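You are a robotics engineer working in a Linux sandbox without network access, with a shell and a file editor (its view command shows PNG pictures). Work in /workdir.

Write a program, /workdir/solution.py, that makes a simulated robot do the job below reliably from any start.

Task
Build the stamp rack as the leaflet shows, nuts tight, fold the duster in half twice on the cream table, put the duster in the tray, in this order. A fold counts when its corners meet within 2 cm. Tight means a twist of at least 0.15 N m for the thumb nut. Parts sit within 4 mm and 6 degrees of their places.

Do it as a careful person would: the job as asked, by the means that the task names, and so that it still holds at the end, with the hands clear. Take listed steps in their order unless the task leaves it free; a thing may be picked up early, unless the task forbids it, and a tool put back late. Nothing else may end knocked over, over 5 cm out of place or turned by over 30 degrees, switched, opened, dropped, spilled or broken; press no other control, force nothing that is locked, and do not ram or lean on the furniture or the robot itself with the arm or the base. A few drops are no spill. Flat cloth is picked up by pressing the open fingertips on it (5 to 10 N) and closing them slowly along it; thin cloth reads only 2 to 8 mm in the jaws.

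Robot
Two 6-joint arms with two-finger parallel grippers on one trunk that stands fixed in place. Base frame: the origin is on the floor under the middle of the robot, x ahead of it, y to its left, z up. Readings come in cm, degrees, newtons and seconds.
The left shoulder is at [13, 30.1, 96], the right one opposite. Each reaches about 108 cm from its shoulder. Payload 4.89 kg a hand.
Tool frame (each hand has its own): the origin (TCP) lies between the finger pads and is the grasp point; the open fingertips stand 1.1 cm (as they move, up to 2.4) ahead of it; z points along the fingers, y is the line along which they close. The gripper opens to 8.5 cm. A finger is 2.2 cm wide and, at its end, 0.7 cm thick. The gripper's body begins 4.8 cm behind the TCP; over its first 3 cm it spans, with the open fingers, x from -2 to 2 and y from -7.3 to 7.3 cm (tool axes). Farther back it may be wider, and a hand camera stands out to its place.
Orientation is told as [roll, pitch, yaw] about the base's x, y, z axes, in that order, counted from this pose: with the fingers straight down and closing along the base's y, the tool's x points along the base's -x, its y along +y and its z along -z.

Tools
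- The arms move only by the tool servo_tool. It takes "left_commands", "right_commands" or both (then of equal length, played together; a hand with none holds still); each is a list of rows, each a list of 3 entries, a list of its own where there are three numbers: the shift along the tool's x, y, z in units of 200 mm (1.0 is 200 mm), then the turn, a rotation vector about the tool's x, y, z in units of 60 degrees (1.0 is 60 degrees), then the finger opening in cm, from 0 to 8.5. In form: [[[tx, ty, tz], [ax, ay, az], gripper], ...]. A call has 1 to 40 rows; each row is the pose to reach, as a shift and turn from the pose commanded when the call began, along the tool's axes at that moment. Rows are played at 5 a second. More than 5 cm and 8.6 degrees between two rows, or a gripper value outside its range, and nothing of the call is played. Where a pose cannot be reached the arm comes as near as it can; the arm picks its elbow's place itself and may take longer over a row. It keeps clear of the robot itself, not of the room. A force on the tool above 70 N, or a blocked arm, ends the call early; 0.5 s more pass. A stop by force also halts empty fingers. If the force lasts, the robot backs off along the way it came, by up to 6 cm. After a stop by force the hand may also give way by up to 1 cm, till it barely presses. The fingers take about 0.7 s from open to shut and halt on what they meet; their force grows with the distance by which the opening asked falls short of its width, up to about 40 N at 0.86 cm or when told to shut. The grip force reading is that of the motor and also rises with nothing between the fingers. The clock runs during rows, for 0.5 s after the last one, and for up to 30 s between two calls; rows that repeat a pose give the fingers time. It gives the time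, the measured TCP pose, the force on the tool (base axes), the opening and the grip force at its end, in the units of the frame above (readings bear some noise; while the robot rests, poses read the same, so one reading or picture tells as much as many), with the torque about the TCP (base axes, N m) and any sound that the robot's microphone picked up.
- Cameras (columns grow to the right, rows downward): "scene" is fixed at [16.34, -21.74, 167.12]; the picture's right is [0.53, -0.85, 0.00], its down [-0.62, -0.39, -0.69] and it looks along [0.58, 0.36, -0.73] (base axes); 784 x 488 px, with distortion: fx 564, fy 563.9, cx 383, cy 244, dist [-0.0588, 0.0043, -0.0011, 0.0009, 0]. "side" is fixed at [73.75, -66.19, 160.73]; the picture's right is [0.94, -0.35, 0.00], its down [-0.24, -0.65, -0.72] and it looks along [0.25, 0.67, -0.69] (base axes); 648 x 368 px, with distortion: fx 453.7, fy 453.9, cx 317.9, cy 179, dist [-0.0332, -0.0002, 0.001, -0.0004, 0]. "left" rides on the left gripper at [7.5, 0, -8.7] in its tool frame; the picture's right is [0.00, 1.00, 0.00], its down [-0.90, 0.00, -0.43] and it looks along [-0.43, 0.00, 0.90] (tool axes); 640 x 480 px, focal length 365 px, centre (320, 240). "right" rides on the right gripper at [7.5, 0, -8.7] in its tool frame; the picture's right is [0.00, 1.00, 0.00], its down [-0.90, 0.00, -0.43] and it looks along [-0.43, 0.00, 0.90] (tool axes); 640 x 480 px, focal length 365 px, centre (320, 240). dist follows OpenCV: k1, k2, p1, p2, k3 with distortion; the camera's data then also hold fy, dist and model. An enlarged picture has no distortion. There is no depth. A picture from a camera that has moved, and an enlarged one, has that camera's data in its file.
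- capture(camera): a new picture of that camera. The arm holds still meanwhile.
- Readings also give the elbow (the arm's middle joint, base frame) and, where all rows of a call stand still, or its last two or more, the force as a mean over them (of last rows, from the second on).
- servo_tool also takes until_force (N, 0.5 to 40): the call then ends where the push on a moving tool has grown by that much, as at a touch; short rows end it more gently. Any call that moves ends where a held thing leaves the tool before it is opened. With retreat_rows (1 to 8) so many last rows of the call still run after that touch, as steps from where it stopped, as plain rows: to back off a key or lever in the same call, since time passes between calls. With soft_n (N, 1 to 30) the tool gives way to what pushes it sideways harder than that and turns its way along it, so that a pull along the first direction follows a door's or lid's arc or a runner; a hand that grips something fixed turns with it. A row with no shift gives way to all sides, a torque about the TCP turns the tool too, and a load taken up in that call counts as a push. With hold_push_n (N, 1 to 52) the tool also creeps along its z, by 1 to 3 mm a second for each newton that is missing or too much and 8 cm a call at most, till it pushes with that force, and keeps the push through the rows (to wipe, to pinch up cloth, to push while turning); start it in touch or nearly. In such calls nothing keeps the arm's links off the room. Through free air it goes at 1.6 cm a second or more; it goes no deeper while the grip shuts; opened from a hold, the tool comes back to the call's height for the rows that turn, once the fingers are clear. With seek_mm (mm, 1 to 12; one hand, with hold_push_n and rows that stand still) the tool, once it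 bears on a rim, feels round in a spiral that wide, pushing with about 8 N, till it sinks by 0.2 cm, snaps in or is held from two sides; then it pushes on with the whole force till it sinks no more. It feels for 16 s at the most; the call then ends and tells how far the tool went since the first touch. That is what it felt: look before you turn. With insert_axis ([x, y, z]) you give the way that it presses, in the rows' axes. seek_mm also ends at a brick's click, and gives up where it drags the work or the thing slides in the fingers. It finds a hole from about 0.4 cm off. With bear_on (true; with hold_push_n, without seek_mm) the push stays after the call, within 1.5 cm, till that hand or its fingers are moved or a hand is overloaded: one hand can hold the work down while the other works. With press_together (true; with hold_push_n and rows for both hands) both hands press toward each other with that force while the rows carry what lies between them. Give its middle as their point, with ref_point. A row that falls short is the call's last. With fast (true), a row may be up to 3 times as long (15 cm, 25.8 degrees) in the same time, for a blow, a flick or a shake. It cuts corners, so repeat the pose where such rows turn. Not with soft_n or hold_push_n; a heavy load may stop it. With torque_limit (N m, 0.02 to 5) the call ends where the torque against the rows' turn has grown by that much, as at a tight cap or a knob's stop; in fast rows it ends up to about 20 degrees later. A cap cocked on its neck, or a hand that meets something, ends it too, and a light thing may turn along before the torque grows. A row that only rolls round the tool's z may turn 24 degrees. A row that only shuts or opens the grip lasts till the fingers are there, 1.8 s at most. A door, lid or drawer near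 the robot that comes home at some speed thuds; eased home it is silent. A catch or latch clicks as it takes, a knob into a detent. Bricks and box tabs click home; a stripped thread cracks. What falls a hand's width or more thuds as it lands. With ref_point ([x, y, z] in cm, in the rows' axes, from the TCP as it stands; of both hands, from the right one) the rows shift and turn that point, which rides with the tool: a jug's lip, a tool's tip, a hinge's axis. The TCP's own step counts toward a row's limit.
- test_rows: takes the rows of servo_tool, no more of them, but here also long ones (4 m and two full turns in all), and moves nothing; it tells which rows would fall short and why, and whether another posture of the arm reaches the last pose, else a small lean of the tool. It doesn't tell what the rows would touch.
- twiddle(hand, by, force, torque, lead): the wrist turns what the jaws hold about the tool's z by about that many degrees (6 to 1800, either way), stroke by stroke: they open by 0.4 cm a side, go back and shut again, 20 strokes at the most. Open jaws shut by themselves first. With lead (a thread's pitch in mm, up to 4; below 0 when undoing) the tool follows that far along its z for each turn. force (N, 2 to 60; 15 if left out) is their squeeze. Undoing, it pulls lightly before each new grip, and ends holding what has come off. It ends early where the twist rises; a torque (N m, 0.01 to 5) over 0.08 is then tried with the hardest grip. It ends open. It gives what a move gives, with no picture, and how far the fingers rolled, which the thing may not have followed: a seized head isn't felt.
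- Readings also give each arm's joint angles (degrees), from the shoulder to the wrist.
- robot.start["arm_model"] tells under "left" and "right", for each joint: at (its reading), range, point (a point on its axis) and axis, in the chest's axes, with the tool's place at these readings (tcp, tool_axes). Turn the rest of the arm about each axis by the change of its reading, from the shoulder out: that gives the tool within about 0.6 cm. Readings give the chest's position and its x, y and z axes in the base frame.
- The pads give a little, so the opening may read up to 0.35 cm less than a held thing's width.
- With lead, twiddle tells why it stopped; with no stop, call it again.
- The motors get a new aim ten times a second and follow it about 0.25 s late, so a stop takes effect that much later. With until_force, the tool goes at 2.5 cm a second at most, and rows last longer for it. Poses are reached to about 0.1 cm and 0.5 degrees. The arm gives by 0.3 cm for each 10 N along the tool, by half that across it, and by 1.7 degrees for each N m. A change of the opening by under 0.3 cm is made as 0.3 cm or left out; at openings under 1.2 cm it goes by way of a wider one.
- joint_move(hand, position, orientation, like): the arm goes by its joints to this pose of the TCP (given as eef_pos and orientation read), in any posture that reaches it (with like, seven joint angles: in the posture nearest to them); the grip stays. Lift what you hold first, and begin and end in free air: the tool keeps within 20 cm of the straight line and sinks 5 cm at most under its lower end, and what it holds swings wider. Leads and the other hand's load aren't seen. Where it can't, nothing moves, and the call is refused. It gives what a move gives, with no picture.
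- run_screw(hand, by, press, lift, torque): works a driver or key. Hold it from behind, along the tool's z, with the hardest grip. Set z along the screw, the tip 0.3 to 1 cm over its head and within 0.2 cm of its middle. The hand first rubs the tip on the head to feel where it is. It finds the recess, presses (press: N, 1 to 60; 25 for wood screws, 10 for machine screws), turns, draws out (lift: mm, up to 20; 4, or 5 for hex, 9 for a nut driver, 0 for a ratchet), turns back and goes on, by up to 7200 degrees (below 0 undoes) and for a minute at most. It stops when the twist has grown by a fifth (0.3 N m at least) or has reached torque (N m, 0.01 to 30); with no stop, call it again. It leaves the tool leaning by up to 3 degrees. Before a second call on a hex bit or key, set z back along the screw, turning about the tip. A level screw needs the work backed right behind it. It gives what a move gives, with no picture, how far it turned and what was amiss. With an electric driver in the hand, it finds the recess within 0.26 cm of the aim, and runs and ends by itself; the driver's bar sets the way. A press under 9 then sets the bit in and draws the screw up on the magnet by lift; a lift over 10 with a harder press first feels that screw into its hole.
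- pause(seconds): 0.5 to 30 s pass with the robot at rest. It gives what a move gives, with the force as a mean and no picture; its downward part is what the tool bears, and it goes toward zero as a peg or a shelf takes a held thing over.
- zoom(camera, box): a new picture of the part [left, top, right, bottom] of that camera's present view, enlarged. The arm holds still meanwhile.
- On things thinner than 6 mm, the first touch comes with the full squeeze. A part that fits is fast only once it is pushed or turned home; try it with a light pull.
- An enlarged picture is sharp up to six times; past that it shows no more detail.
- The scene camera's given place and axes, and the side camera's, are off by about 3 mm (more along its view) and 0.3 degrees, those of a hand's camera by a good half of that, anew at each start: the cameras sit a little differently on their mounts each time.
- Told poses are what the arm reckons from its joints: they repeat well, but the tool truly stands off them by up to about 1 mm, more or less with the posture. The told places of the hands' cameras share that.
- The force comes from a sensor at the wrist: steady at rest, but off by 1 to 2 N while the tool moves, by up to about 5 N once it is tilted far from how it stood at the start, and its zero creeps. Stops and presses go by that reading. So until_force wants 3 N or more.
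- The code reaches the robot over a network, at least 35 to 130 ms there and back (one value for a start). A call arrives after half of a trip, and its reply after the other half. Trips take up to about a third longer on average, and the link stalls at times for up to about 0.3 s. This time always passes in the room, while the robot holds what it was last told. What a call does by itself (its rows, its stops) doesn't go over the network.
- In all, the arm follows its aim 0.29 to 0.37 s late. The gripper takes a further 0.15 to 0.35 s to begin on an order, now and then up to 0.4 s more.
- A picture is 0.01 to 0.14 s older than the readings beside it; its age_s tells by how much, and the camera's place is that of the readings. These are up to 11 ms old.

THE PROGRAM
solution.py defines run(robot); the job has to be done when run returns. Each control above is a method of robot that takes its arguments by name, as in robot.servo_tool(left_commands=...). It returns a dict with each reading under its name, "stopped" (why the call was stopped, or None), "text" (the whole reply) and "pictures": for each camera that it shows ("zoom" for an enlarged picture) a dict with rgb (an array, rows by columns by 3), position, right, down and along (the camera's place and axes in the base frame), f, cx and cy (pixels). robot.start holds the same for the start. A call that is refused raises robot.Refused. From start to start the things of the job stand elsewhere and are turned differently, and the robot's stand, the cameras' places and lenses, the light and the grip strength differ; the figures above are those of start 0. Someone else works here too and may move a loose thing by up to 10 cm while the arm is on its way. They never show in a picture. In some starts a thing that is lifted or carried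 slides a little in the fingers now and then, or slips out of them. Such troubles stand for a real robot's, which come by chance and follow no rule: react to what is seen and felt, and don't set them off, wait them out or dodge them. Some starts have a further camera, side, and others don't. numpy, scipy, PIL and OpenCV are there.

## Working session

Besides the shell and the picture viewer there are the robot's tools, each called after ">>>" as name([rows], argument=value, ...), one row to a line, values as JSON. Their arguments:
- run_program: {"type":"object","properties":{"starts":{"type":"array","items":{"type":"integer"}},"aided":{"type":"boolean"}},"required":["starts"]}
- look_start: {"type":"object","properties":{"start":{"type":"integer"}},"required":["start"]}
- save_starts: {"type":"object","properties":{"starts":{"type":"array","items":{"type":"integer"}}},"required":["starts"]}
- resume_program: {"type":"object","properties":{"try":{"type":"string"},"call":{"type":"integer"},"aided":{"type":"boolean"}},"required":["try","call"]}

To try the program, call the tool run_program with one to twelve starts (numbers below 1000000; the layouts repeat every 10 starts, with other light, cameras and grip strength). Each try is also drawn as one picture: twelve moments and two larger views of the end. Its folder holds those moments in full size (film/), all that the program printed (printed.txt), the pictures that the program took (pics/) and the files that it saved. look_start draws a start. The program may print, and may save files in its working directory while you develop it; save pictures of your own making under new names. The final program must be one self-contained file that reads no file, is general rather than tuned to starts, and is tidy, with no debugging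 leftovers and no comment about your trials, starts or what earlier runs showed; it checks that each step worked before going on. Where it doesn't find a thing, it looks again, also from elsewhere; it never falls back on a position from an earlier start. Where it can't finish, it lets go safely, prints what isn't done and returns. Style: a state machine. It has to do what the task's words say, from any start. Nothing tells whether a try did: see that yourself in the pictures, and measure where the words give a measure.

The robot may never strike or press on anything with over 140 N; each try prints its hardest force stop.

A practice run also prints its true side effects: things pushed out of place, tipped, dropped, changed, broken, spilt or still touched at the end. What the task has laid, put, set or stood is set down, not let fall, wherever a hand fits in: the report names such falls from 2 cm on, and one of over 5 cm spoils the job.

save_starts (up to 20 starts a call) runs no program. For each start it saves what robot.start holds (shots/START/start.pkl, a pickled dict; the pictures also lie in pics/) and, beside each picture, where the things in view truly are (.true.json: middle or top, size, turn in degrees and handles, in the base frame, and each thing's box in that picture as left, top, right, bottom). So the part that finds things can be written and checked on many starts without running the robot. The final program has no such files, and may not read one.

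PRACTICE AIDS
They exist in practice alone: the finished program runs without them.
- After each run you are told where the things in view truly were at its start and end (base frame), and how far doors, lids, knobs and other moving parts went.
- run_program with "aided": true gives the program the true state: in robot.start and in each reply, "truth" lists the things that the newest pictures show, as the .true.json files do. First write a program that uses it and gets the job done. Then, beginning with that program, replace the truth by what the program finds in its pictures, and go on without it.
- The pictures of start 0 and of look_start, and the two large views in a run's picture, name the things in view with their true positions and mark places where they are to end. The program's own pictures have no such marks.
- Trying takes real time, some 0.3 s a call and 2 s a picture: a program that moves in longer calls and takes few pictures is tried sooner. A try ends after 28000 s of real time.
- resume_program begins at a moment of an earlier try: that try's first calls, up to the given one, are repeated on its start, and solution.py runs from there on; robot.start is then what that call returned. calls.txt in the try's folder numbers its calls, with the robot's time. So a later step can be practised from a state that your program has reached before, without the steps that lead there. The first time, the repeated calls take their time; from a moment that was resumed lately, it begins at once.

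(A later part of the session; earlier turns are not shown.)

```bash
cd /workdir; cat src/00_head.py src/10_geom.py src/20_arm.py
```

```text
"""Build the stamp rack, fold the duster twice and put it in the tray.

Lengths are in cm, angles in degrees, forces in N. A pose is a 4 x 4 matrix in the base frame.
The job is a state machine (see Job): each state looks, acts, checks, and names the next state.
"""
import itertools
import math
from collections import namedtuple
from functools import cached_property, lru_cache

import cv2
import numpy as np
from scipy.ndimage import binary_fill_holes, gaussian_filter1d, grey_opening, maximum_filter1d
from scipy.spatial import ConvexHull, KDTree
from scipy.spatial.transform import Rotation

TABLE = 74.0
X, Y, Z = np.eye(3)
DOWN = np.diag([-1.0, 1.0, -1.0])
WIDE = 8.5


class Setback(Exception):
    """A step did not work; the state may be tried again."""


class Slipped(Setback):
    """The fingers no longer hold what they should."""
# ---------------------------------------------------------------- geometry

def norm(v):
    return np.linalg.norm(v, axis=-1)


def unit(v):
    v = np.asarray(v, float)
    return v / np.maximum(norm(v), 1e-9)[..., None]


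def wrap(angle, period=360.0):
    return (angle + period / 2) % period - period / 2


def bearing(v):
    return math.degrees(math.atan2(v[1], v[0]))


def heading(angle):
    return np.array([math.cos(math.radians(angle)), math.sin(math.radians(angle)), 0.0])


def angle_between(a, b):
    return math.degrees(math.acos(min(1.0, max(-1.0, unit(a) @ unit(b)))))


def cross(a, b):
    return np.array([a[1] * b[2] - a[2] * b[1], a[2] * b[0] - a[0] * b[2], a[0] * b[1] - a[1] * b[0]])


def turn(vector):
    """The rotation matrix of a rotation vector in degrees."""
    return cv2.Rodrigues(np.radians(np.asarray(vector, float)))[0]


def turn_vector(rotation):
    return Rotation.from_matrix(rotation).as_rotvec(degrees=True)


def swing(a, b):
    """The shortest rotation vector that takes direction a to direction b."""
    axis = cross(a, b)
    if norm(axis) < 1e-6:
        axis = cross(a, X if abs(a[0]) < 0.9 else Y)
    return unit(axis) * angle_between(a, b)


def pose(position, rotation=None):
    result = np.eye(4)
    result[:3, 3] = position
    if rotation is not None:
        result[:3, :3] = rotation
    return result


def level(position, yaw=0.0):
    return pose(position, turn(Z * yaw))


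def inverse(frame):
    return pose(-frame[:3, :3].T @ frame[:3, 3], frame[:3, :3].T)


def apply(frame, points):
    return np.asarray(points, float) @ frame[:3, :3].T + frame[:3, 3]


def shifted(frame, by):
    return pose(frame[:3, 3] + by, frame[:3, :3])


def at_height(point, z):
    return np.array([point[0], point[1], z], float)


def hand_pose(position, yaw=0.0, lean=0.0, toward=0.0):
    """Fingers down and turned by yaw, then leant so that they point toward a bearing."""
    return pose(position, turn(heading(toward - 90) * lean) @ turn(Z * yaw) @ DOWN)


def lean_and_yaw(frame):
    """Split a tool's orientation into its lean (a rotation vector) and its yaw."""
    lean = swing(-Z, frame[:3, 2])
    return lean, bearing(-(turn(-lean) @ frame[:3, 0]))


def box_corners(low, high):
    return np.array(list(itertools.product(*zip(low, high))), float)


def rectangle(depth, width, middle=(0.0, 0.0)):
    return np.array([(-1, -1), (1, -1), (1, 1), (-1, 1)]) * (depth / 2, width / 2) + middle


def circle(radius, middle=(0.0, 0.0), count=16):
    angles = np.arange(count) * 2 * np.pi / count
    return np.c_[np.cos(angles), np.sin(angles)] * radius + middle


def stations(length, pitch):
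    """Evenly spread fractions along a length, about one for each pitch."""
    count = max(1, round(length / pitch))
    return (np.arange(count) + 0.5) / count


def segment_distance(points, a, b):
    share = np.clip((points - a) @ (b - a) / max((b - a) @ (b - a), 1e-9), 0, 1)
    return norm(points - a - share[..., None] * (b - a))
# ---------------------------------------------------------------- the arms

CAMERA = np.array([7.5, 0.0, -8.7])
GIVE = 0.03
LANDMARKS = np.array([(0, 0, 0), (0, 0, -20), CAMERA])
Posture = namedtuple("Posture", "pan roll spare joints")


def fingertip(opening):
    """How far the fingertips stand ahead of the TCP."""
    return math.sqrt(5.715 ** 2 - (opening / 2 - 0.6) ** 2) - 3.285


@lru_cache(maxsize=256)
def hand_boxes(opening):
    """The hand as boxes (low and high corner, tool frame); the first four are the fingers."""
    tip, gap, outer = fingertip(opening), opening / 2, 6.3 + 0.12 * opening
    paired = [(1.1, gap, gap + 0.7, tip - 3.8, tip),
              (0.8, gap + 0.7, gap + 1.35, tip - 3.8, tip - 0.65),
              (1.9, max(gap - 0.3, 0), gap + 3.0, tip - 5.4, tip - 3.8),
              (2.0, min(gap, 2.5), (gap + 3.6 + outer) / 2, tip - 6.9, tip - 5.4),
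              (2.0, min(gap, 2.5), outer, -9.6, tip - 6.9)]
    boxes = []
    for half, near, far, back, front in paired:
        boxes += [((-half, near, back), (half, far, front)), ((-half, -far, back), (half, -near, front))]
    boxes += [((-1.6, -4.3, -9.6), (1.6, 4.3, -4.8)), ((-3.6, -3.8, -20), (3.6, 3.8, -9.6)),
              ((-5.4, -1.6, -12.5), (-3, 1.6, -8)), ((3, -1.5, -13), (10, 1.5, -7.9))]
    return np.array(boxes)


class Arm:
    """One arm: its readings, the pose it was last told to take, and what it can reach."""

    def __init__(self, side, start):
        self.side = side
        model = start["arm_model"][side]
        point, axis = np.array(model["point"]), np.array(model["axis"])
        across = axis[1]
        self.shoulder = point[0] + start["chest position"]
        self.upper = norm(cross(point[3] - point[1], across))
        self.fore = norm(cross(point[4] - point[3], across))
        self.offset = (point[5] - point[0]) @ across
        self.knuckle = abs((point[6] - point[5]) @ axis[5])
        self.length = abs((np.array(model["tcp"]) - point[5]) @ axis[6])
        self.camera_shift = np.zeros(3)
        self.white = None
        self.read(start)
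        self.aim = self.pose
        self.grip = min(self.opening, WIDE)

    def read(self, reply):
        rotation = Rotation.from_euler("xyz", reply[f"{self.side}_orientation"], degrees=True)
        self.pose = pose(reply[f"{self.side}_eef_pos"], rotation.as_matrix() @ DOWN)
        self.force = np.array(reply[f"{self.side}_wrist_force"], float)
        self.torque = np.array(reply[f"{self.side}_torque"], float)
        self.opening = float(reply[f"{self.side}_opening"])

    @property
    def position(self):
        return self.pose[:3, 3]

    @property
    def tip(self):
        """Where the shut fingertips are."""
        return apply(self.pose, Z * fingertip(0))

    @property
    def unloaded(self):
        """Where the tool would be if the arm did not give way to a clear push."""
        return shifted(self.pose, -GIVE * self.force * (norm(self.force) > 7))

    def posture(self, frame):
        """The arm's posture for a tool pose; spare is below zero if a limit is passed."""
        along = frame[:3, 2]
        wrist = frame[:3, 3] - self.length * along - self.shoulder
        radius = max(math.hypot(wrist[0], wrist[1]), abs(self.offset) + 1)
        pan = bearing(wrist) - math.degrees(math.asin(self.offset / radius))
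        out, across = heading(pan), heading(pan + 90)
        link = cross(along, across)
        squareness = math.sqrt(link @ link)
        link /= max(squareness, 1e-6)
        knuckle = wrist - self.knuckle * link
        end = knuckle - self.offset * across
        span = math.sqrt(end @ end)
        roll = math.degrees(math.atan2(cross(link, frame[:3, 0]) @ along, -link @ frame[:3, 0]))
        spare = min(self.upper + self.fore - 0.5 - span, span - 24,
                    (171 - abs(roll)) / 3, (squareness - 0.5) * 30)
        raised = math.acos(min(1.0, (self.upper ** 2 + span ** 2 - self.fore ** 2) / (2 * self.upper * span)))
        rise = math.atan2(end[2], end @ out) + raised
        elbow = self.upper * (math.cos(rise) * out + math.sin(rise) * Z)
        joints = np.array([wrist + 8 * along, wrist - 2 * along, wrist, knuckle - 2 * link, knuckle, end, elbow])
        return Posture(pan, roll, spare, joints + self.shoulder)

    def reaches(self, frame, spare=0.0):
        return self.posture(frame).spare >= spare

    def outward(self, point):
        return bearing(np.asarray(point)[:2] - self.shoulder[:2])

    def drawn_in(self, frame):
        """The pose, moved toward the shoulder as far as the arm's length demands."""
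        inward = -heading(self.outward(frame[:3, 3]))
        for distance in np.arange(0, 25, 0.25):
            if self.reaches(shifted(frame, inward * distance)):
                return shifted(frame, inward * distance)
        return frame

    def between(self, start, goal):
        """The way between two poses as a function of its share, and the angle turned on it.

        The hand turns the way round that keeps the last joint inside its range.
        """
        (lean0, yaw0), (lean1, yaw1) = lean_and_yaw(start), lean_and_yaw(goal)
        first, last = self.posture(start), self.posture(goal)
        expected = last.roll + last.pan - first.roll - first.pan
        spin = expected + wrap(yaw1 - yaw0 - expected)

        def way(share):
            rotation = turn(lean0 + share * (lean1 - lean0)) @ turn(Z * (yaw0 + share * spin)) @ DOWN
            return pose(start[:3, 3] + share * (goal[:3, 3] - start[:3, 3]), rotation)

        probes = [way(share)[:3, :3] for share in np.linspace(0, 1, 5)]
        return way, 4 * max(norm(turn_vector(a.T @ b)) for a, b in zip(probes, probes[1:]))

    def line(self, goals, step=4.0, start=None):
        """Poses through the goals, near enough to each other to be rows."""
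        poses, start = [], self.aim if start is None else start
        for goal in goals:
            way, angle = self.between(start, goal)
            count = max(1, math.ceil(norm(goal[:3, 3] - start[:3, 3]) / step), math.ceil(angle / 7.8))
            poses += [way((k + 1) / count) for k in range(count)]
            start = goal
        return poses

    def row(self, frame, grip):
        change = inverse(self.aim) @ frame
        return [(change[:3, 3] / 20).tolist(), (turn_vector(change[:3, :3]) / 60).tolist(), float(grip)]


class Rig:
    """The robot's controls, in terms of poses in the base frame."""

    def __init__(self, robot):
        self.robot = robot
        self.left, self.right = Arm("left", robot.start), Arm("right", robot.start)
        self.reply = robot.start
        self.heard = ""

    def servo(self, commands, **options):
        rows = {f"{arm.side}_commands": rows for arm, rows in commands.items()}
        try:
            self.reply = self.robot.servo_tool(**rows, **options)
        except self.robot.Refused as refusal:
            raise Setback(f"a move was refused: {refusal}") from refusal
        self.left.read(self.reply)
        self.right.read(self.reply)
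        self.heard += "".join(line for line in self.reply["text"].splitlines() if "heard" in line)
        return self.reply["stopped"]

    def play(self, tracks, **options):
        """Play equally long lists of (pose, opening). Returns why the call stopped early, or None."""
        tracks = {arm: list(track) for arm, track in tracks.items()}
        while any(tracks.values()):
            count = 40
            for arm, track in tracks.items():
                turned = [np.trace(arm.aim[:3, :3].T @ frame[:3, :3]) < -0.9 for frame, _ in track[:count]]
                count = max(1, turned.index(True)) if any(turned) else len(turned)
            commands = {arm: [arm.row(*entry) for entry in track[:count]] for arm, track in tracks.items()}
            stopped = self.servo(commands, **options)
            if not stopped and "hand out of" in self.reply["text"]:
                stopped = "out of reach"
            for arm, track in tracks.items():
                arm.aim, arm.grip = track[count - 1]
                del track[:count]
                astray = norm(arm.position - arm.aim[:3, 3]) > 0.8 + 0.07 * norm(arm.force)
                if astray and not stopped and "hold_push_n" not in options:
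                    stopped = "fell short"
            for arm in tracks:
                if stopped or "hold_push_n" in options:
                    arm.aim = arm.unloaded
                elif norm(arm.force) < 5:
                    arm.aim = arm.between(arm.aim, arm.pose)[0](0.35)
            if stopped:
                return stopped
        return None

    def follow(self, tracks):
        """Play tracks through free air. If anything stops them, go back a little; that is a setback."""
        ways = {arm: [arm.aim] + [frame for frame, _ in track] for arm, track in tracks.items()}
        stopped = self.play(tracks)
        if stopped:
            for arm, way in ways.items():
                reached = np.argmin([norm(apply(frame, LANDMARKS) - apply(arm.pose, LANDMARKS)).sum() for frame in way])
                self.glide(arm, way[max(reached - 2, 0):reached + 1][::-1])
            raise Setback(f"the hand stopped on its way ({stopped})")

    def glide(self, arm, goals, step=4.0, grip=None, rest=0, **options):
        """Move one hand through the goals. Returns why it stopped early, or None."""
        poses = arm.line(goals, step)
        grip = arm.grip if grip is None else grip
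        return self.play({arm: [(frame, grip) for frame in poses + poses[-1:] * rest]}, **options)

    def move(self, arm, goals, step=4.0, grip=None, rest=0):
        """Move one hand through free air; anything that stops it is a setback."""
        stopped = self.glide(arm, goals, step, grip, rest)
        if stopped == "fell short":
            stopped = self.glide(arm, goals[-1:], step, grip, rest)
        if stopped:
            raise Setback(f"the {arm.side} hand stopped on its way ({stopped})")

    def together(self, goals, step=3.0, grip=None, rest=0):
        """Tracks that take the hands through equally many goals, arriving at each at the same time."""
        tracks = {arm: [] for arm in goals}
        for stage in zip(*goals.values()):
            starts = [track[-1][0] if track else arm.aim for arm, track in tracks.items()]
            count = max(len(arm.line([goal], step, start)) for arm, start, goal in zip(goals, starts, stage))
            for arm, start, goal in zip(goals, starts, stage):
                way = arm.between(start, goal)[0]
                tracks[arm] += [(way((k + 1) / count), arm.grip if grip is None else grip) for k in range(count)]
        return {arm: track + track[-1:] * rest for arm, track in tracks.items()}

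    def set_grip(self, arm, opening):
        self.play({arm: [(arm.aim, opening)]})

    def settle(self, arm, goal, point=(0.0, 0.0, 0.0), tolerance=0.04, tries=5):
        """Nudge the hand until a point that rides with it is over its place in the goal pose."""
        for _ in range(tries):
            error = apply(goal, point) - apply(arm.pose, point)
            if norm(error[:2]) <= tolerance and abs(error[2]) <= 0.15:
                return
            self.move(arm, [shifted(arm.aim, 0.8 * error)])

    def roll(self, arm, angle, grip, sink=0.0, step=23.0, lead_in=0, end_grip=None, **options):
        """Turn the hand about its own axis, sinking as it goes."""
        count = max(1, math.ceil(abs(angle) / step))
        shares = [0.0] * lead_in + [(k + 1) / count for k in range(count)]
        rows = [[[0.0, 0.0, share * sink / 20], [0.0, 0.0, share * angle / 60], grip] for share in shares]
        if end_grip is not None:
            rows.append(rows[-1][:2] + [end_grip])
        stopped = self.servo({arm: rows}, **options)
        arm.grip = rows[-1][2]
        arm.aim = arm.unloaded if stopped or "hold_push_n" in options else arm.aim @ level(Z * sink, angle)
        return stopped

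    def calibrate(self, arm):
        """Learn the table's white and, from the open fingers, where the hand's camera really sits."""
        if arm.opening < WIDE - 0.2:
            self.set_grip(arm, WIDE)
        arm.white = self.look(arm).white
        shift, score = camera_offset([self.look(arm, (left, 270, left + 160, 390)) for left in (80, 400)])
        if score > 0.5:
            arm.camera_shift = arm.camera_shift + shift

    def look(self, arm, box=None):
        """A picture from the hand's camera, enlarged if a box is given."""
        try:
            if box is None:
                picture = self.robot.capture(camera=arm.side)["pictures"][arm.side]
            else:
                picture = self.robot.zoom(camera=arm.side, box=[int(v) for v in box])["pictures"]["zoom"]
        except self.robot.Refused as refusal:
            raise Setback(f"a picture was refused: {refusal}") from refusal
        return View(picture, arm.pose, arm.opening, arm.camera_shift, arm.white)

    def look_at(self, arm, points, margin=1.0):
        """An enlarged picture that just holds the points."""
        local = apply(inverse(arm.pose), points) - CAMERA - arm.camera_shift
        depth = np.maximum(local @ (-0.43, 0.0, 0.903), 1.0)
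        pixels = np.c_[local[:, 1], local @ (-0.903, 0.0, -0.43)] * 365 / depth[:, None] + (320, 240)
        border = margin * 365 / depth.min()
        low, high = np.maximum(pixels.min(0) - border, 0), np.minimum(pixels.max(0) + border, (640, 480))
        size = np.array([4, 3]) * math.ceil(np.clip(max((high - low) / (4, 3)), 32, 160))
        if size[0] > 560:
            return self.look(arm)
        corner = np.clip(np.round((low + high - size) / 2), 0, (640, 480) - size)
        return self.look(arm, [*corner, *(corner + size)])
```

```bash
cd /workdir; cat src/75_outline.py src/80_cloth.py
```

```text
# ---------------------------------------------------------------- silhouettes

# inward: the direction that halves the angle; sharpness: by how much the outline turns right at the point.
Tip = namedtuple("Tip", "point inward angle sharpness")


def silhouette(view, colour, others=()):
    """The pixels round the largest thing of a colour, other parts of a like colour left out."""
    mask = (view.likeness(colour) > 0.5).astype(np.uint8) * view.clear
    for part in others:
        hull = view.project(apply(part.pose, part.shape.hull))
        cv2.fillConvexPoly(mask, cv2.convexHull(hull.round().astype(np.int32)), 0)
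    mask = cv2.morphologyEx(mask, cv2.MORPH_CLOSE, np.ones((3, 3), np.uint8))
    contours = cv2.findContours(mask, cv2.RETR_EXTERNAL, cv2.CHAIN_APPROX_NONE)[0]
    contour = max(contours, key=cv2.contourArea, default=None)
    if contour is None or cv2.contourArea(contour) < 1500:
        raise Setback(f"nothing large and {colour} is in sight")
    return np.r_[contour[:, 0], contour[:1, 0]]


def lowest_point(views, colour, guess):
    """The lowest point of a thing that hangs before the cameras; the guess fills in what they cannot tell."""
    weight = np.diag([1e-3, 1e-3, 0.0])
    total = weight @ guess
    for view in views:
        rays = unit(view.rays(silhouette(view, colour)))
        ray = unit(rays[rays[:, 2] < rays[:, 2].min() + 0.006].mean(0))
        off_ray = np.eye(3) - np.outer(ray, ray)
        weight, total = weight + off_ray, total + off_ray @ view.eye
    return np.linalg.solve(weight, total)


class Outline:
    """The silhouette of the largest thing of a colour in a view, laid onto a level plane."""

    PITCH = 0.1

    def __init__(self, view, colour, z, others=()):
        ring = view.onto(silhouette(view, colour, others), z)
        run = np.r_[0, np.cumsum(norm(np.diff(ring, axis=0)))]
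        ring = np.column_stack([np.interp(np.arange(0, run[-1], self.PITCH), run, column) for column in ring.T])
        self.points = gaussian_filter1d(ring, 1.0, axis=0, mode="wrap")
        self.free = pick_pixels(cv2.erode(view.clear, np.ones((7, 7), np.uint8)), view.project(self.points)) > 0
        self.polygon = self.points[:, :2].astype(np.float32)
        self.area = cv2.contourArea(self.polygon)
        (x, y), sides, angle = cv2.minAreaRect(self.polygon)
        self.length, self.width = max(sides), min(sides)
        self.frame = level((x, y, z), wrap(angle + 90 * (sides[0] > sides[1]), 180))

    def depth(self, point):
        """How far inside the silhouette a point is (below zero: outside)."""
        return cv2.pointPolygonTest(self.polygon, (float(point[0]), float(point[1])), True)

    def legs(self, length):
        return [unit(np.roll(self.points, side * round(length / self.PITCH), 0) - self.points) for side in (1, -1)]

    @cached_property
    def tips(self):
        """The places where the outline comes to a point."""
        wide, close = (np.degrees(np.arccos(np.clip((a * b).sum(1), -1, 1))) for a, b in map(self.legs, (2.5, 0.7)))
        inward, blunt = unit(sum(self.legs(4.0))), wide + 0.5 * close
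        peaks = np.flatnonzero((blunt == -maximum_filter1d(-blunt, 41, mode="wrap")) & (wide < 150) & self.free)
        return [Tip(self.points[k], inward[k], wide[k], 180 - close[k])
                for k in peaks if self.depth(self.points[k] + inward[k]) > 0]

    def tip_toward(self, direction):
        """The tip that lies farthest in a direction."""
        if not self.tips:
            raise Setback("the duster shows no corner")
        return max(self.tips, key=lambda tip: tip.point @ unit(direction) - tip.angle / 40)

    def tip_near(self, point, within):
        tips = [tip for tip in self.tips if norm((tip.point - point)[:2]) < within]
        if not tips:
            raise Setback("the duster's corner is no longer where it was")
        return min(tips, key=lambda tip: norm((tip.point - point)[:2]) + tip.angle / 40)

    def corner_pairs(self, shortest, longest, bluntest=122):
        """The pairs of roughly square tips that are so far apart, the left one first."""
        corners = sorted((tip for tip in self.tips if 62 < tip.angle < bluntest), key=lambda tip: -tip.point[1])
        return [(a, b) for a, b in itertools.combinations(corners, 2) if shortest < norm(a.point - b.point) < longest]

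    def bend(self, a, b):
        """Where the outline between two tips is farthest from the straight line, and how far that is."""
        first, last = sorted(np.argmin(norm(self.points - tip.point)) for tip in (a, b))
        arc = min(self.points[first:last + 1], np.r_[self.points[last:], self.points[:first + 1]], key=len)
        distances = segment_distance(arc, a.point, b.point)
        return arc[distances.argmax()], distances.max()

    def across(self, a, b):
        """The direction that leads squarely from the line between two tips into the silhouette."""
        normal = unit(cross(Z, b.point - a.point))
        return normal * np.sign(normal @ (self.frame[:3, 3] - a.point))


def hem_strength(view, start, direction):
    """How clearly the edge of a layer of cloth shows on the layer under it, from a point in about a direction."""
    along, aside = np.arange(0.6, 7, 0.05)[:, None, None], np.arange(-1.2, 1.21, 0.04)[:, None]
    strengths = []
    for angle in bearing(direction) + np.arange(-15, 16, 2):
        points = start + along * heading(angle) + aside * heading(angle + 90)
        profile = np.log(pick_pixels(view.image[..., 0], view.project(points)) + 0.02).mean(0)
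        strengths.append(np.abs(gaussian_filter1d(profile, 1.5) - gaussian_filter1d(profile, 6))[18:-18].max())
    return max(strengths)
# ---------------------------------------------------------------- handling cloth

LONG, SHORT = 35.4, 24.2
GATHER = 5.0


class Pinch(namedtuple("Pinch", "mark offset inward layers", defaults=(0,))):
    """Where and how to pinch up cloth.

    mark: a tip of the outline; offset: from there to the middle between the open fingertips; inward: the direction
    toward the rest of the cloth. Both fingers close on the top layer, across that direction, unless a number of layers
    is given: then the outer finger pushes their edges up against the inner one, which stays where it is.
    """

    @property
    def point(self):
        return self.mark + self.offset

    def drift(self, closing):
        """How far the hand moves inward while the fingers close by so much."""
        return closing / 2 if self.layers else 0.0


# spin: the hand's yaw, counted from the direction in which the cloth leaves it.
Hold = namedtuple("Hold", "pinch spin")


def tip_pinch(tip):
    return Pinch(tip.point, 3.2 * tip.inward, tip.inward)


def corner_pinch(tip, depth):
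    return Pinch(tip.point, (depth - GATHER / 2) * tip.inward, tip.inward, 1)


def end_pinch(outline, corner, other, layers):
    """All layers at the middle of the edge between two corners."""
    inward = outline.across(corner, other)
    return Pinch(corner.point, (other.point - corner.point) / 2 + GATHER / 2 * inward, inward, layers)


class ClothHandler:
    """Finds, pinches up, shakes and lays down the duster with both hands."""

    def __init__(self, rig, bench):
        self.rig, self.bench = rig, bench
        self.left, self.right = self.arms = rig.left, rig.right
        self.tray = Part("tray", "blue")
        self.holding = {}

    @property
    def front(self):
        return self.bench.limits[0][0]

    @property
    def lane(self):
        """The right and left end of the free stretch of table between the tray and the board."""
        left = self.bench.board.cloud[:, 1].min()
        return max(left - 46, -999 if self.tray.pose is None else self.tray.cloud[:, 1].max()), left

    @property
    def span(self):
        """The distance between the fingertips of the two hands."""
        return norm(self.left.tip - self.right.tip)

    def travel(self, goals, opening):
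        """Take empty hands to their poses, over the rack's height; an idle hand gets out of the way."""
        ways = {}
        for arm in filter(lambda arm: arm not in self.holding, self.arms):
            y = self.lane[1] + 8 if arm is self.left else self.lane[0] - 20
            goal = goals.get(arm, hand_pose((self.front - 2, y, TABLE + 24)))
            height = max(min(arm.aim[2, 3], goal[2, 3]), TABLE + 18)
            ends = [shifted(end, Z * max(height - end[2, 3], 0)) for end in (arm.aim, goal)]
            far = norm((goal[:3, 3] - arm.aim[:3, 3])[:2]) > 6
            ways[arm] = [arm.drawn_in(frame) for frame in (ends if far else [arm.aim, goal]) + [goal]]
        self.rig.follow(self.rig.together(ways, 4.5, opening, rest=1))

    def carry(self, ways, step=3.0, rest=1):
        """Take the hands through their poses and check that they still hold the duster."""
        try:
            self.rig.follow(self.rig.together(ways, step, rest=rest))
        finally:
            self.note("carry", *[f"{arm.side} {arm.opening} {arm.force}" for arm in self.holding], "")  #DEV
            if any(arm.opening < 0.05 for arm in self.holding):
                raise Slipped("the duster slipped out of the fingers")

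    def outline(self, view, z=TABLE + 0.2):
        rack = [part for part in self.bench.known() if part.colour in ("walnut", "red")]
        try:  #DEV
            outline = None; outline = Outline(view, "red", z, rack)  #DEV
        finally:  #DEV
            self.draw(view, outline)  #DEV
        return Outline(view, "red", z, rack)

    def overview(self, arm, beyond=0.0):
        """The duster's outline as seen from high above the lane."""
        y = np.mean(self.lane) - (14 if self.holding else 0)
        self.travel({arm: hand_pose((self.front + 11 + beyond, y, TABLE + 46))}, WIDE)
        return self.outline(self.rig.look(arm))

    def find_tray(self, attempt=0):
        y = self.bench.board.middle[1] - 70 + (0, -15, 15)[attempt % 3]
        self.travel({self.right: hand_pose((self.front + 15, y, TABLE + 44))}, WIDE)
        view = self.rig.look(self.right)
        frame = shifted(Outline(view, "blue", TABLE + TRAY_RIM).frame, -Z * TRAY_RIM)
        fit = fit_shape(self.tray.shape, frame, [view], SLIDING, COARSE)
        self.note("tray", fit.pose[:3, 3], bearing(fit.pose[:3, 0]), fit.score); self.draw(view, None)  #DEV
        if fit.score < 0.3:
            raise Setback("the tray is not in sight")
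        self.tray.pose = fit.pose
        self.bench.fixtures = [self.tray]
        return view

    def pinch_pose(self, arm, pinch):
        """The cost and the pose of the hand that makes a pinch most easily, or None."""
        planner, space, options, inward = Planner(self.bench, arm), Space(self.bench), [], bearing(pinch.inward)
        for spin, slant in itertools.product((90, -90) if pinch.layers else (0, 180), (0, 12, -12, 24, -24, 36, -36)):
            frame = hand_pose(pinch.point, inward + spin, self.TILT * pinch.layers, inward) @ pose((0, 0, 0), turn(Y * slant))
            frame = frame @ pose((0.75 * np.sign(slant), 0, -fingertip(GATHER)))
            way = [shifted(frame, by) for by in (0.6 * Z, 0.6 * Z + pinch.drift(GATHER) * pinch.inward, 7 * Z)]
            strains = [planner.strain(at) for at in way]
            if None not in strains and all(space.admits_hand(arm, at, GATHER, 0.5) for at in way):
                options.append((max(strains) + abs(slant) / 2, frame))
        return min(options, key=lambda option: option[0], default=None)

    def pinch_poses(self, pinches):
        options = {arm: self.pinch_pose(arm, pinch) for arm, pinch in pinches.items()}
        if None in options.values():
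            raise Setback("the hand cannot get at the duster there")
        return {arm: frame for arm, (_, frame) in options.items()}

    def pinch(self, pinches):
        """Press the open fingertips on the cloth and close them slowly along it."""
        frames = self.pinch_poses(pinches)
        self.carry({arm: [shifted(frame, 1.5 * Z)] for arm, frame in frames.items()}, 2.5, 0)
        self.rig.play(self.rig.together({arm: [shifted(frame, -0.2 * Z)] for arm, frame in frames.items()}, 0.45),
                      until_force=6)
        for _ in range(4):
            tracks = {}
            for arm, pinch in pinches.items():
                first = min(arm.opening, GATHER)
                gaps = [first] * 5 + list(np.linspace(first, min(first, 0.9), 11)) + [0.0]
                tracks[arm] = [(shifted(arm.aim, pinch.drift(first - gap) * pinch.inward)
                                @ pose(Z * (fingertip(first) - fingertip(gap))), order)
                               for gap, order in zip(gaps, gaps[1:] + [0.0])]
            if not self.rig.play(tracks, hold_push_n=8):
                break
        self.note("pinched", *[f"{arm.side} {arm.opening} {arm.force} {arm.position} {norm(lean_and_yaw(arm.aim)[0]):.0f}" for arm in pinches])  #DEV
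        for arm, pinch in pinches.items():
            self.holding[arm] = Hold(pinch, wrap(lean_and_yaw(arm.aim)[1] - bearing(pinch.inward)))
        self.carry({arm: [shifted(arm.aim, 2.0 * Z + 0.6 * pinch.inward)] for arm, pinch in pinches.items()}, 1.0)

    def aimed(self, arm, pinch, within):
        """A pinch, set right by a look from close by."""
        outline = self.outline(self.rig.look(arm), pinch.mark[2])
        self.note("mark", outline.tip_near(pinch.mark, 99).point - pinch.mark)  #DEV
        mark = outline.tip_near(pinch.mark, within).point
        if pinch.layers < 2:
            return pinch._replace(mark=mark) if norm(pinch.offset) < GATHER else pinch
        finger = [pinch.point - GATHER / 2 * pinch.inward + side * cross(Z, pinch.inward) for side in (-1, 0, 1)]
        return pinch._replace(offset=pinch.offset - (max(map(outline.depth, finger)) + 0.35) * pinch.inward)

    def take(self, pinches, within=3.0):
        """Go to the pinches, look again, and make them."""
        height = max(7.0, *(norm(pinch.offset) - 3 for pinch in pinches.values()))
        self.travel({arm: shifted(frame, height * Z) for arm, frame in self.pinch_poses(pinches).items()}, GATHER)
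        self.pinch({arm: self.aimed(arm, pinch, within) for arm, pinch in pinches.items()})

    def catch(self, arm):
        """Take the lowest tip of the duster while it hangs from the other hand."""
        tip, views = at_height(next(iter(self.holding)).tip, TABLE + 36), []
        toward = arm.outward(tip) + (8 if arm is self.left else -8)
        for yaw in (toward, toward - 15, toward + 15):
            eye = at_height(tip - 24 * heading(yaw), max(tip[2] - 2, TABLE + 14))
            self.travel({arm: hand_pose(eye, yaw, 65, yaw) @ pose(-CAMERA)}, WIDE)
            views.append(self.rig.look(arm))
            self.draw(views[-1], None)  #DEV
            tip = lowest_point(views[1:] or views, "red", tip)
            self.note("lowest", tip)  #DEV
        way = [hand_pose(tip + 1.4 * Z - back * heading(toward), toward, 80, toward) for back in (9.0, 0.5)]
        if not all(arm.reaches(frame) and Space(self.bench).admits_hand(arm, frame, WIDE, 0.5) for frame in way):
            raise Setback("the hand cannot get at the duster's lowest tip")
        self.carry({arm: way}, 2.5, 2)
        self.draw(self.rig.look(arm), None)  #DEV
        self.rig.set_grip(arm, 0.0)
        self.note("caught", arm.opening, self.span)  #DEV
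        if arm.opening < 0.05:
            self.rig.move(arm, way[:1], grip=WIDE)
            raise Setback("the fingers missed the duster's lowest tip")
        self.holding[arm] = Hold(Pinch(tip, 1.4 * Z, Z), 0.0)

    def let_go(self, *arms):
        """Undo the pinches, of these hands or of both, and raise the hands."""
        tracks = {}
        for arm in arms or list(self.holding):
            pinch, spin = self.holding.pop(arm)
            outward = -heading(lean_and_yaw(arm.aim)[1] - spin)
            gaps = [0.0] + list(np.linspace(0, GATHER + 0.8, 5))
            tracks[arm] = [(shifted(arm.aim, pinch.drift(gap) * (pinch.layers > 1) * outward), max(order, 1.3))
                           for gap, order in zip(gaps, gaps[1:] + gaps[-1:])]
        self.rig.play(tracks)
        self.carry({arm: [arm.drawn_in(arm.aim @ pose(-6 * Z))] for arm in tracks}, 2.0, 0)

    def reaching(self, arm, point, inward=None, spare=1.0):
        """The pose with the shut fingertips at a point, leant outward no more than the arm's length demands.

        inward is the bearing in which the cloth is to leave the fingers.
        """
        yaw = 0.0 if inward is None else inward + self.holding[arm].spin
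        for lean, twist in itertools.product(range(0, 80, 5), (0, 15, -15)):
            frame = hand_pose(point, yaw + twist, lean, arm.outward(point)) @ pose(-Z * fingertip(0))
            if arm.reaches(frame, spare):
                break
        return frame

    def shake(self, *strokes):
        """Swing the hands to and fro; each stroke is a shift and the multiples of it to go through."""
        shifts = [share * np.array(shift) for shift, shares in strokes for share in shares] + [np.zeros(3)] * 4
        self.rig.play({arm: [(shifted(arm.aim, shift), 0.0) for shift in shifts] for arm in self.holding}, fast=True)

    def abreast(self, x, height, span):
        """The poses of both hands side by side over the lane."""
        y = min(np.mean(self.lane), self.lane[1] - span / 2 - 3)
        return {arm: self.reaching(arm, (x, y + side * span / 2, TABLE + height),
                                   0 if self.holding[arm].pinch.layers or 3.3 < norm(self.holding[arm].pinch.offset) < 4 else -90 * side)
                for arm, side in zip(self.arms, (1, -1))}

    def carry_both(self, stages, step=3.0, rest=1):
        self.carry({arm: [stage[arm] for stage in stages] for arm in self.arms}, step, rest)

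    def stretch(self, height, widest):
        """Lift the duster between both hands and draw it just taut. Returns the hands' distance."""
        x = self.front + 14
        self.carry_both([{arm: arm.drawn_in(shifted(arm.aim, Z * max(TABLE + 10 - arm.tip[2], 0))) for arm in self.arms},
                         self.abreast(x, height, max(self.span - 2.5, 21))], 4.0)
        apart = {arm: [frame] for arm, frame in self.abreast(x, height, widest).items()}
        self.rig.play(self.rig.together(apart, 0.25), until_force=4)
        pull = max(self.right.force[1] - self.left.force[1], 0) / 2
        span = self.span - min(pull / 6, 1.5)
        self.note("taut", self.span, pull, span)  #DEV
        self.carry_both([self.abreast(x, height, span - 0.6)], rest=0)
        return span

    def draw_on(self, span, farthest):
        """Draw what hangs between the hands over the table's front edge, which wipes it smooth, and lay it down.

        The hands go so many cm beyond the edge, or as far as the rack and the tray leave room for them.
        """
        space = Space(self.bench)
        for last, low in itertools.product(np.arange(farthest, 14, -0.5), (1.2, 2.8)):
            if all(space.admits_hand(arm, shifted(frame, up * Z), GATHER + 0.8, 0.7) for up in (0, 3, 6)
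                   for arm, frame in self.abreast(self.front + last, low, span).items()):
                break
        else:
            raise Setback("there is no room to lay the duster down")
        self.note("last", last, low)  #DEV
        way = (-12, self.left.tip[2] - TABLE - 1), (-12, 13), (-6, 7), (last - 5, 4), (last, low)
        stages = [self.abreast(self.front + x, height, span) for x, height in way]
        self.carry_both(stages[:3], 3.5, 0)
        self.carry_both(stages[3:], 2.0)

    def note(self, *a): pass  #DEV
    def draw(self, *a): pass  #DEV
    def snap(self, *a): pass  #DEV
    variant = (0, 0)  #DEV
    TILT = 1.3
```

```bash
cd /workdir; cat src/85_fold.py; cat dev_c.py dev_e5.py
```

```text
# ---------------------------------------------------------------- the duster

def long_edge(outline):
    """The two corners of the long edge that shows best, or None."""
    def flaws(pair):
        a, b = pair
        return (outline.bend(a, b)[1] + abs(norm(a.point - b.point) - LONG)
                + sum(abs(tip.angle - 90) + abs(tip.sharpness - 80) for tip in pair) / 30)

    pairs = [(a, b) for a, b in outline.corner_pairs(28, LONG + 1.5)
             if outline.bend(a, b)[1] < 4.5 and outline.across(a, b)[0] > 0.6]
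    return min(pairs, key=flaws, default=None)


def lies_open(outline):
    """Whether the duster lies in one layer, and quite flat from one long edge to beyond its middle."""
    edge = long_edge(outline)
    if edge is None or outline.area < 0.7 * LONG * SHORT:
        return False
    a, b = edge
    flanks = [outline.depth(tip.point + reach * outline.across(a, b)) for tip in edge for reach in (5, 10, 14.5)]
    return norm(a.point - b.point) > LONG - 2 and outline.bend(a, b)[1] < 1.5 and np.abs(flanks).max() < 1.5


class Folder(ClothHandler):
    """Spreads the duster out, folds it twice and lays it in the tray."""

    def __init__(self, rig, bench):
        super().__init__(rig, bench)
        self.tried = []

    def easiest_tip(self, outline):
        """The tip that is most like a corner and handy for the left hand; tips that failed before come last."""
        options = []
        for tip in outline.tips:
            option = self.pinch_pose(self.left, tip_pinch(tip))
            if option:
                failures = sum(norm(tip.point - point) < 3 for point in self.tried)
                options.append((option[0] / 5 + abs(tip.angle - 100) + abs(tip.sharpness - 73) + 100 * failures, tip))
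        if not options:
            raise Setback("the hand cannot get at any tip of the duster")
        return min(options, key=lambda option: option[0])[1]

    def pick_up(self, tip):
        """Lift the duster off the table by a tip, with the left hand."""
        arm = self.left
        self.tried.append(tip.point)
        self.take({arm: tip_pinch(tip)}, 4.0)
        self.tried = []
        start = at_height(arm.position, TABLE + 22) - 6 * heading(arm.outward(arm.position))
        self.carry({arm: [self.reaching(arm, start, bearing(tip.inward), 5.0)]}, 4.0, 0)

    def dangle(self, arm):
        """Let the duster hang from one hand and shake it out."""
        top = (self.front + 13, self.lane[1] - 30, TABLE + 57)
        self.carry({arm: [self.reaching(arm, top, -90 if arm is self.left else 90, 5.0)]}, 4.0)
        self.probe()  #DEV

    def hand_over(self, giver, taker):
        """Bring the upper hand down beside the lower one and let the duster swing over to that."""
        side = 1 if giver is self.left else -1
        point = taker.tip + self.span * (0.75 * side * Y + 0.45 * Z)
        self.carry({giver: [self.reaching(giver, point, -90 * side)]}, 4.0, 0)
        self.let_go(giver)

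    def lay_by_diagonal(self):
        """Lay the duster down doubled between two opposite corners, with its other two corners as peaks."""
        span = self.stretch(29, 42)
        self.draw_on(span - 0.3, 22)
        self.let_go(self.right)

    def upper_peak(self):
        """The free corner of the doubled duster's upper layer, and whether a long edge joins it to the left hand."""
        outline = self.overview(self.right)
        pairs = [pair for pair in outline.corner_pairs(7, 25, 145) if max(tip.point[0] for tip in pair) < self.front + 13]
        if not pairs:
            raise Setback("the doubled duster does not show its two free corners")
        peaks = min(pairs, key=lambda pair: sum(tip.point[0] for tip in pair))
        notch = outline.bend(*peaks)[0]
        view = self.rig.look_at(self.right, [notch + 3 * X], 8.0)
        left, right = (hem_strength(view, notch, notch - tip.point) for tip in peaks)
        self.note("hems", 1000 * left, 1000 * right); self.draw(view, None)  #DEV
        return peaks[int(right > left)], right > left

    def lay_open(self):
        """Hang the duster by the long edge that the hands hold and lay it down."""
        span = self.stretch(33, 35)
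        self.draw_on(span, 25)
        self.let_go()

    def spread(self, outline):
        """Take the long edge that shows by its corners and lay the duster open."""
        edge = long_edge(outline)
        self.take({arm: self.PINCH(tip, other, outline) for arm, tip, other in zip(self.arms, edge, edge[::-1])})
        self.lay_open()

    def fold_lengthwise(self, outline):
        """Lift the open duster by the middles of its short edges, so that it hangs doubled, and lay it down so."""
        a, b = long_edge(outline)
        along, across, pinches = unit(b.point - a.point), outline.across(a, b), {}
        for arm, tip, inward in zip(self.arms, (a, b), (along, -along)):
            inset = 1.8 - outline.depth(tip.point + SHORT / 2 * across)
            pinches[arm] = Pinch(tip.point, SHORT / 2 * across + inset * inward, inward)
        self.take(pinches, 2.0)
        span = self.stretch(19, 34)
        self.draw_on(span, 17)
        self.let_go()

    def take_end(self, arm, outline, side, layers):
        for self.TILT in self.variant:  #DEV
            corner, other = (outline.tip_toward(x * X + side * Y) for x in (-1, 1))
            try:  #DEV
                self.take({arm: end_pinch(outline, corner, other, layers)}, 2.0)
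            except Slipped: pass  #DEV
            print("end", layers, self.TILT, arm.opening); self.draw(self.rig.look(arm), None)  #DEV
            if arm.opening > 0.17 * layers or self.TILT == self.variant[-1]: break  #DEV
            self.carry({arm: [shifted(arm.aim, -1.2 * Z - 0.6 * self.holding[arm].pinch.inward)]}) if arm.opening > .05 else 0  #DEV
            self.let_go(); outline = self.overview(arm)  #DEV
        return outline  #DEV

    def fold_across(self, outline):
        """Turn the strip's left end over onto its right end."""
        arm = self.left
        outline = self.take_end(arm, outline, 1, 2)
        a, b = (outline.tip_toward(x * X - Y) for x in (-1, 1))
        along, start = -outline.across(a, b), arm.tip
        end = at_height((a.point + b.point) / 2 - 4.4 * along, TABLE + 2.0)
        yaw = bearing(along) + self.holding[arm].spin
        way = [hand_pose(start + share * (end - start) + height * Z, yaw, lean, bearing(-along)) @ pose(-Z * fingertip(0))
               for share, height, lean in ((0.13, 4, 0), (0.37, 7, 10), (0.6, 7, 25), (0.85, 3, 38), (1, 0, 38))]
        self.carry({arm: way}, 1.5, 2)
        self.draw(self.rig.look(arm), None)  #DEV
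        self.holding = {}
        self.rig.set_grip(arm, 3.0)
        self.carry({arm: [shifted(arm.aim @ pose(-7 * Z), along)]}, 1.5, 0)

    def put_in_tray(self, outline):
        """Take the folded duster by its open end, so that the corners stay together, and lay it along the tray."""
        arm = self.right
        self.take_end(arm, outline, -1, 4)
        direction, inward = heading(wrap(self.tray.yaw + 90, 90) - 90), self.holding[arm].pinch.inward
        way = [self.reaching(arm, self.tray.pose[:3, 3] + place * direction + height * Z, bearing(-direction))
               for place, height in ((-13, 19), (-11, 15), (-5, 10.5), (1, 5.5), (4.3, 2.1))]
        self.carry({arm: [arm.drawn_in(shifted(arm.aim, by)) for by in (9 * Z + 5 * inward, 17 * Z)] + way[:1]}, 2.0, 3)
        self.draw(self.rig.look(arm), None)  #DEV
        self.carry({arm: way[1:]}, 1.5)
        self.draw(self.rig.look(arm), None)  #DEV
        self.let_go()
def TD():
    return next((t for t in SPY.truth or [] if t['name']=='duster'),None)
def _draw(self,view,o):
    t=TD();SPY.log.append(dict(label='cloth',call=SPY.calls,views=[_pack(view)],outline=None if o is None else o.points[::2],tips=[] if o is None else [tuple(x) for x in o.tips],truth=t))
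    say(f'#{len(SPY.log)-1}','-' if o is None else f'area {o.area:.0f} {o.length:.1f}x{o.width:.1f}',t and (t['own_corners'],t['lies_open']))
ClothHandler.draw=_draw;ClothHandler.note=lambda self,*a: say(*a)
ClothHandler.snap=lambda F,size: snap(F,np.mean([a.position for a in F.holding],0)-Z*size/5,size)
def setup(robot):
    rig=Rig(robot);b=Builder(rig,rig.left)
    for arm in (rig.left,rig.right): rig.calibrate(arm)
    rig.move(rig.right,[hand_pose((52,-25,TABLE+28))])
    b.travel(hand_pose((68,56,TABLE+30)),WIDE);v=rig.look(rig.left);b.bench.search(b.bench.board,[v]);m=b.bench.board.middle
    b.travel(hand_pose(at_height(m,TABLE+30)+(4,-13,0)),WIDE);v=rig.look(rig.left);b.bench.search(b.bench.base,[v])
    n=0
    for t in list(SPY.truth):
        if t['name'] in('round stamp','thumb nut','stamp knob') and t['centre'][1]<m[1]-12.5:
            c=np.array(t['centre']);z=max(t['foot_top_z'][1]-1.3,74.3)+2.3;up=hand_pose(at_height(c,95),90 if c[1]>m[1]-16 else 0);dn=shifted(up,Z*(z-95));far=hand_pose((m[0]-8+4*n,m[1]+24,95));n+=1
            rig.glide(rig.left,[up,dn],grip=5.,rest=2);rig.set_grip(rig.left,0);rig.glide(rig.left,[up,far,shifted(far,Z*(z+1-95))],4.9);rig.set_grip(rig.left,5.);rig.glide(rig.left,[far],4.9)
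    for i in (1,2,3,4,5,9,10,11):
        p=b.candidates(PLACES[i])[0];p.pose=b.target(PLACES[i]);p.fitted=True
    F=Folder(rig,b.bench);F.find_tray();say('STATE',b.bench.board.pose[:3,3].tolist(),b.bench.base.pose[:3,3].tolist(),b.bench.base.yaw)
    return F
def scene(F):
    p=F.rig.robot.capture(camera='scene')['pictures']['scene'];t=TD()
    SPY.log.append(dict(label='scene',jpg=cv2.imencode('.jpg',p['rgb'][...,::-1])[1].tobytes(),cam={k:v for k,v in p.items() if k!='rgb'},truth=t));say(f'#{len(SPY.log)-1} scene',t and t['own_corners'])
def resumed(robot,board,base,yaw,tray,tyaw):
    rig=Rig(robot);b=Builder(rig,rig.left);B=b.bench
    B.board.pose=level((*board,TABLE),0);B.base.pose=level((*base,TABLE),yaw)
    for i in (1,2,3,4,5,9,10,11):
        p=b.candidates(PLACES[i])[0];p.pose=b.target(PLACES[i]);p.fitted=True
    F=Folder(rig,B);F.tray.pose=level((*tray,TABLE),tyaw);B.fixtures=[F.tray]
    for a in F.arms:
        if a.opening<1.5: a.grip=0.;F.holding[a]=Hold(Pinch(0,0,0),0)
    return F
_CAM={}
def snap(F,centre,size=50,cam='scene'):
    r=F.rig.robot
    if cam not in _CAM: _CAM[cam]=r.capture(camera=cam)['pictures'][cam]
    c=_CAM[cam];P=np.array([c['right'],c['down'],c['along']])@(np.array(centre)-c['position']);u=P[:2]/P[2]*c['f']+(c['cx'],c['cy']);h=size/2*c['f']/P[2]
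    H,W=c['rgb'].shape[:2];u=np.clip(u,h,(W-h,H-h))
    p=r.zoom(camera=cam,box=[int(v) for v in (*(u-h),*(u+h))])['pictures']['zoom'];t=TD()
    SPY.log.append(dict(label='snap',jpg=cv2.imencode('.jpg',p['rgb'][...,::-1])[1].tobytes(),cam={k:v for k,v in p.items() if k!='rgb'},truth=t));say(f'#{len(SPY.log)-1} snap',t and (t['own_corners'],t['centre']))

def gaps():
    c=np.array(TD()['own_corners']);return np.sort([norm(a-b) for a,b in itertools.combinations(c,2)]).round(1)
def rep(l,o): print(l,f'{o.area:.0f} {o.length:.1f}x{o.width:.1f}',gaps())
HANGS=[]
def _probe(F):
    a=next(iter(F.holding));F.rig.robot.capture(camera='scene');t=TD()
    HANGS.append(t and np.sort(norm(np.array(t['own_corners'])-a.tip)).round().astype(int).tolist());say('hang',a.side,HANGS[-1])
ClothHandler.probe=_probe
def main(robot):
    SPY.limit=520;SPY.wall=1300
    F=setup(robot);L,R=F.arms;h=int(abs(robot.start['left_eef_pos'][0])*100);F.variant=[(0.,1.3),(1.3,2.2),(2.2,0.)][h%3];tip=None;n=h//3
    def PINCH(tip,other,o):
        if n%3<2: return corner_pinch(tip,3.+n%3)
        a=o.across(tip,other);return Pinch(tip.point,3.1*unit(other.point-tip.point)+1.5*a,a)
    F.PINCH=PINCH
    for attempt in range(12):
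      try:
        if tip is None:
            o=F.overview(L,10 if attempt==0 else 0)
            if attempt: rep(f'view{n%3}',o);n+=1
            if lies_open(o) and gaps()[0]>18:
                F.fold_lengthwise(o);o=F.overview(L);rep('fold1',o)
                F.fold_across(o);o=F.overview(R);rep('fold2',o)
                F.put_in_tray(o);o=F.outline(F.find_tray(),74.8);rep('tray',o);return
            if o.area>500 and long_edge(o): F.spread(o);continue
            tip=F.easiest_tip(o)
        ls=[];F.pick_up(tip);a,b=L,R
        for k in range(8):
            F.dangle(a)
            if k>1: F.shake((7*Y,(1,1,-1,-1)*3));F.probe()
            try: F.catch(b)
            except Slipped: raise
            except Setback as e: ls.append(str(e)[4:20]);continue
            ls.append(round(float(F.span),1))
            if F.span>34.5 and k: break
            F.hand_over(a,b);a,b=b,a
        say('hangs',ls)
        if len(F.holding)<2: return
        F.lay_by_diagonal();tip,ok=F.upper_peak()
        if ok: F.take({R:corner_pinch(tip,3.+n%3/2)});F.lay_open();tip=None
        else: F.let_go()
      except Setback as e:
        print(e);tip=None
        if F.holding:
            F.rig.play(F.rig.together({a:[F.reaching(a,(F.front+16,F.lane[1]-(8 if a is L else 34),TABLE+4))] for a in F.holding}));F.let_go()
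```

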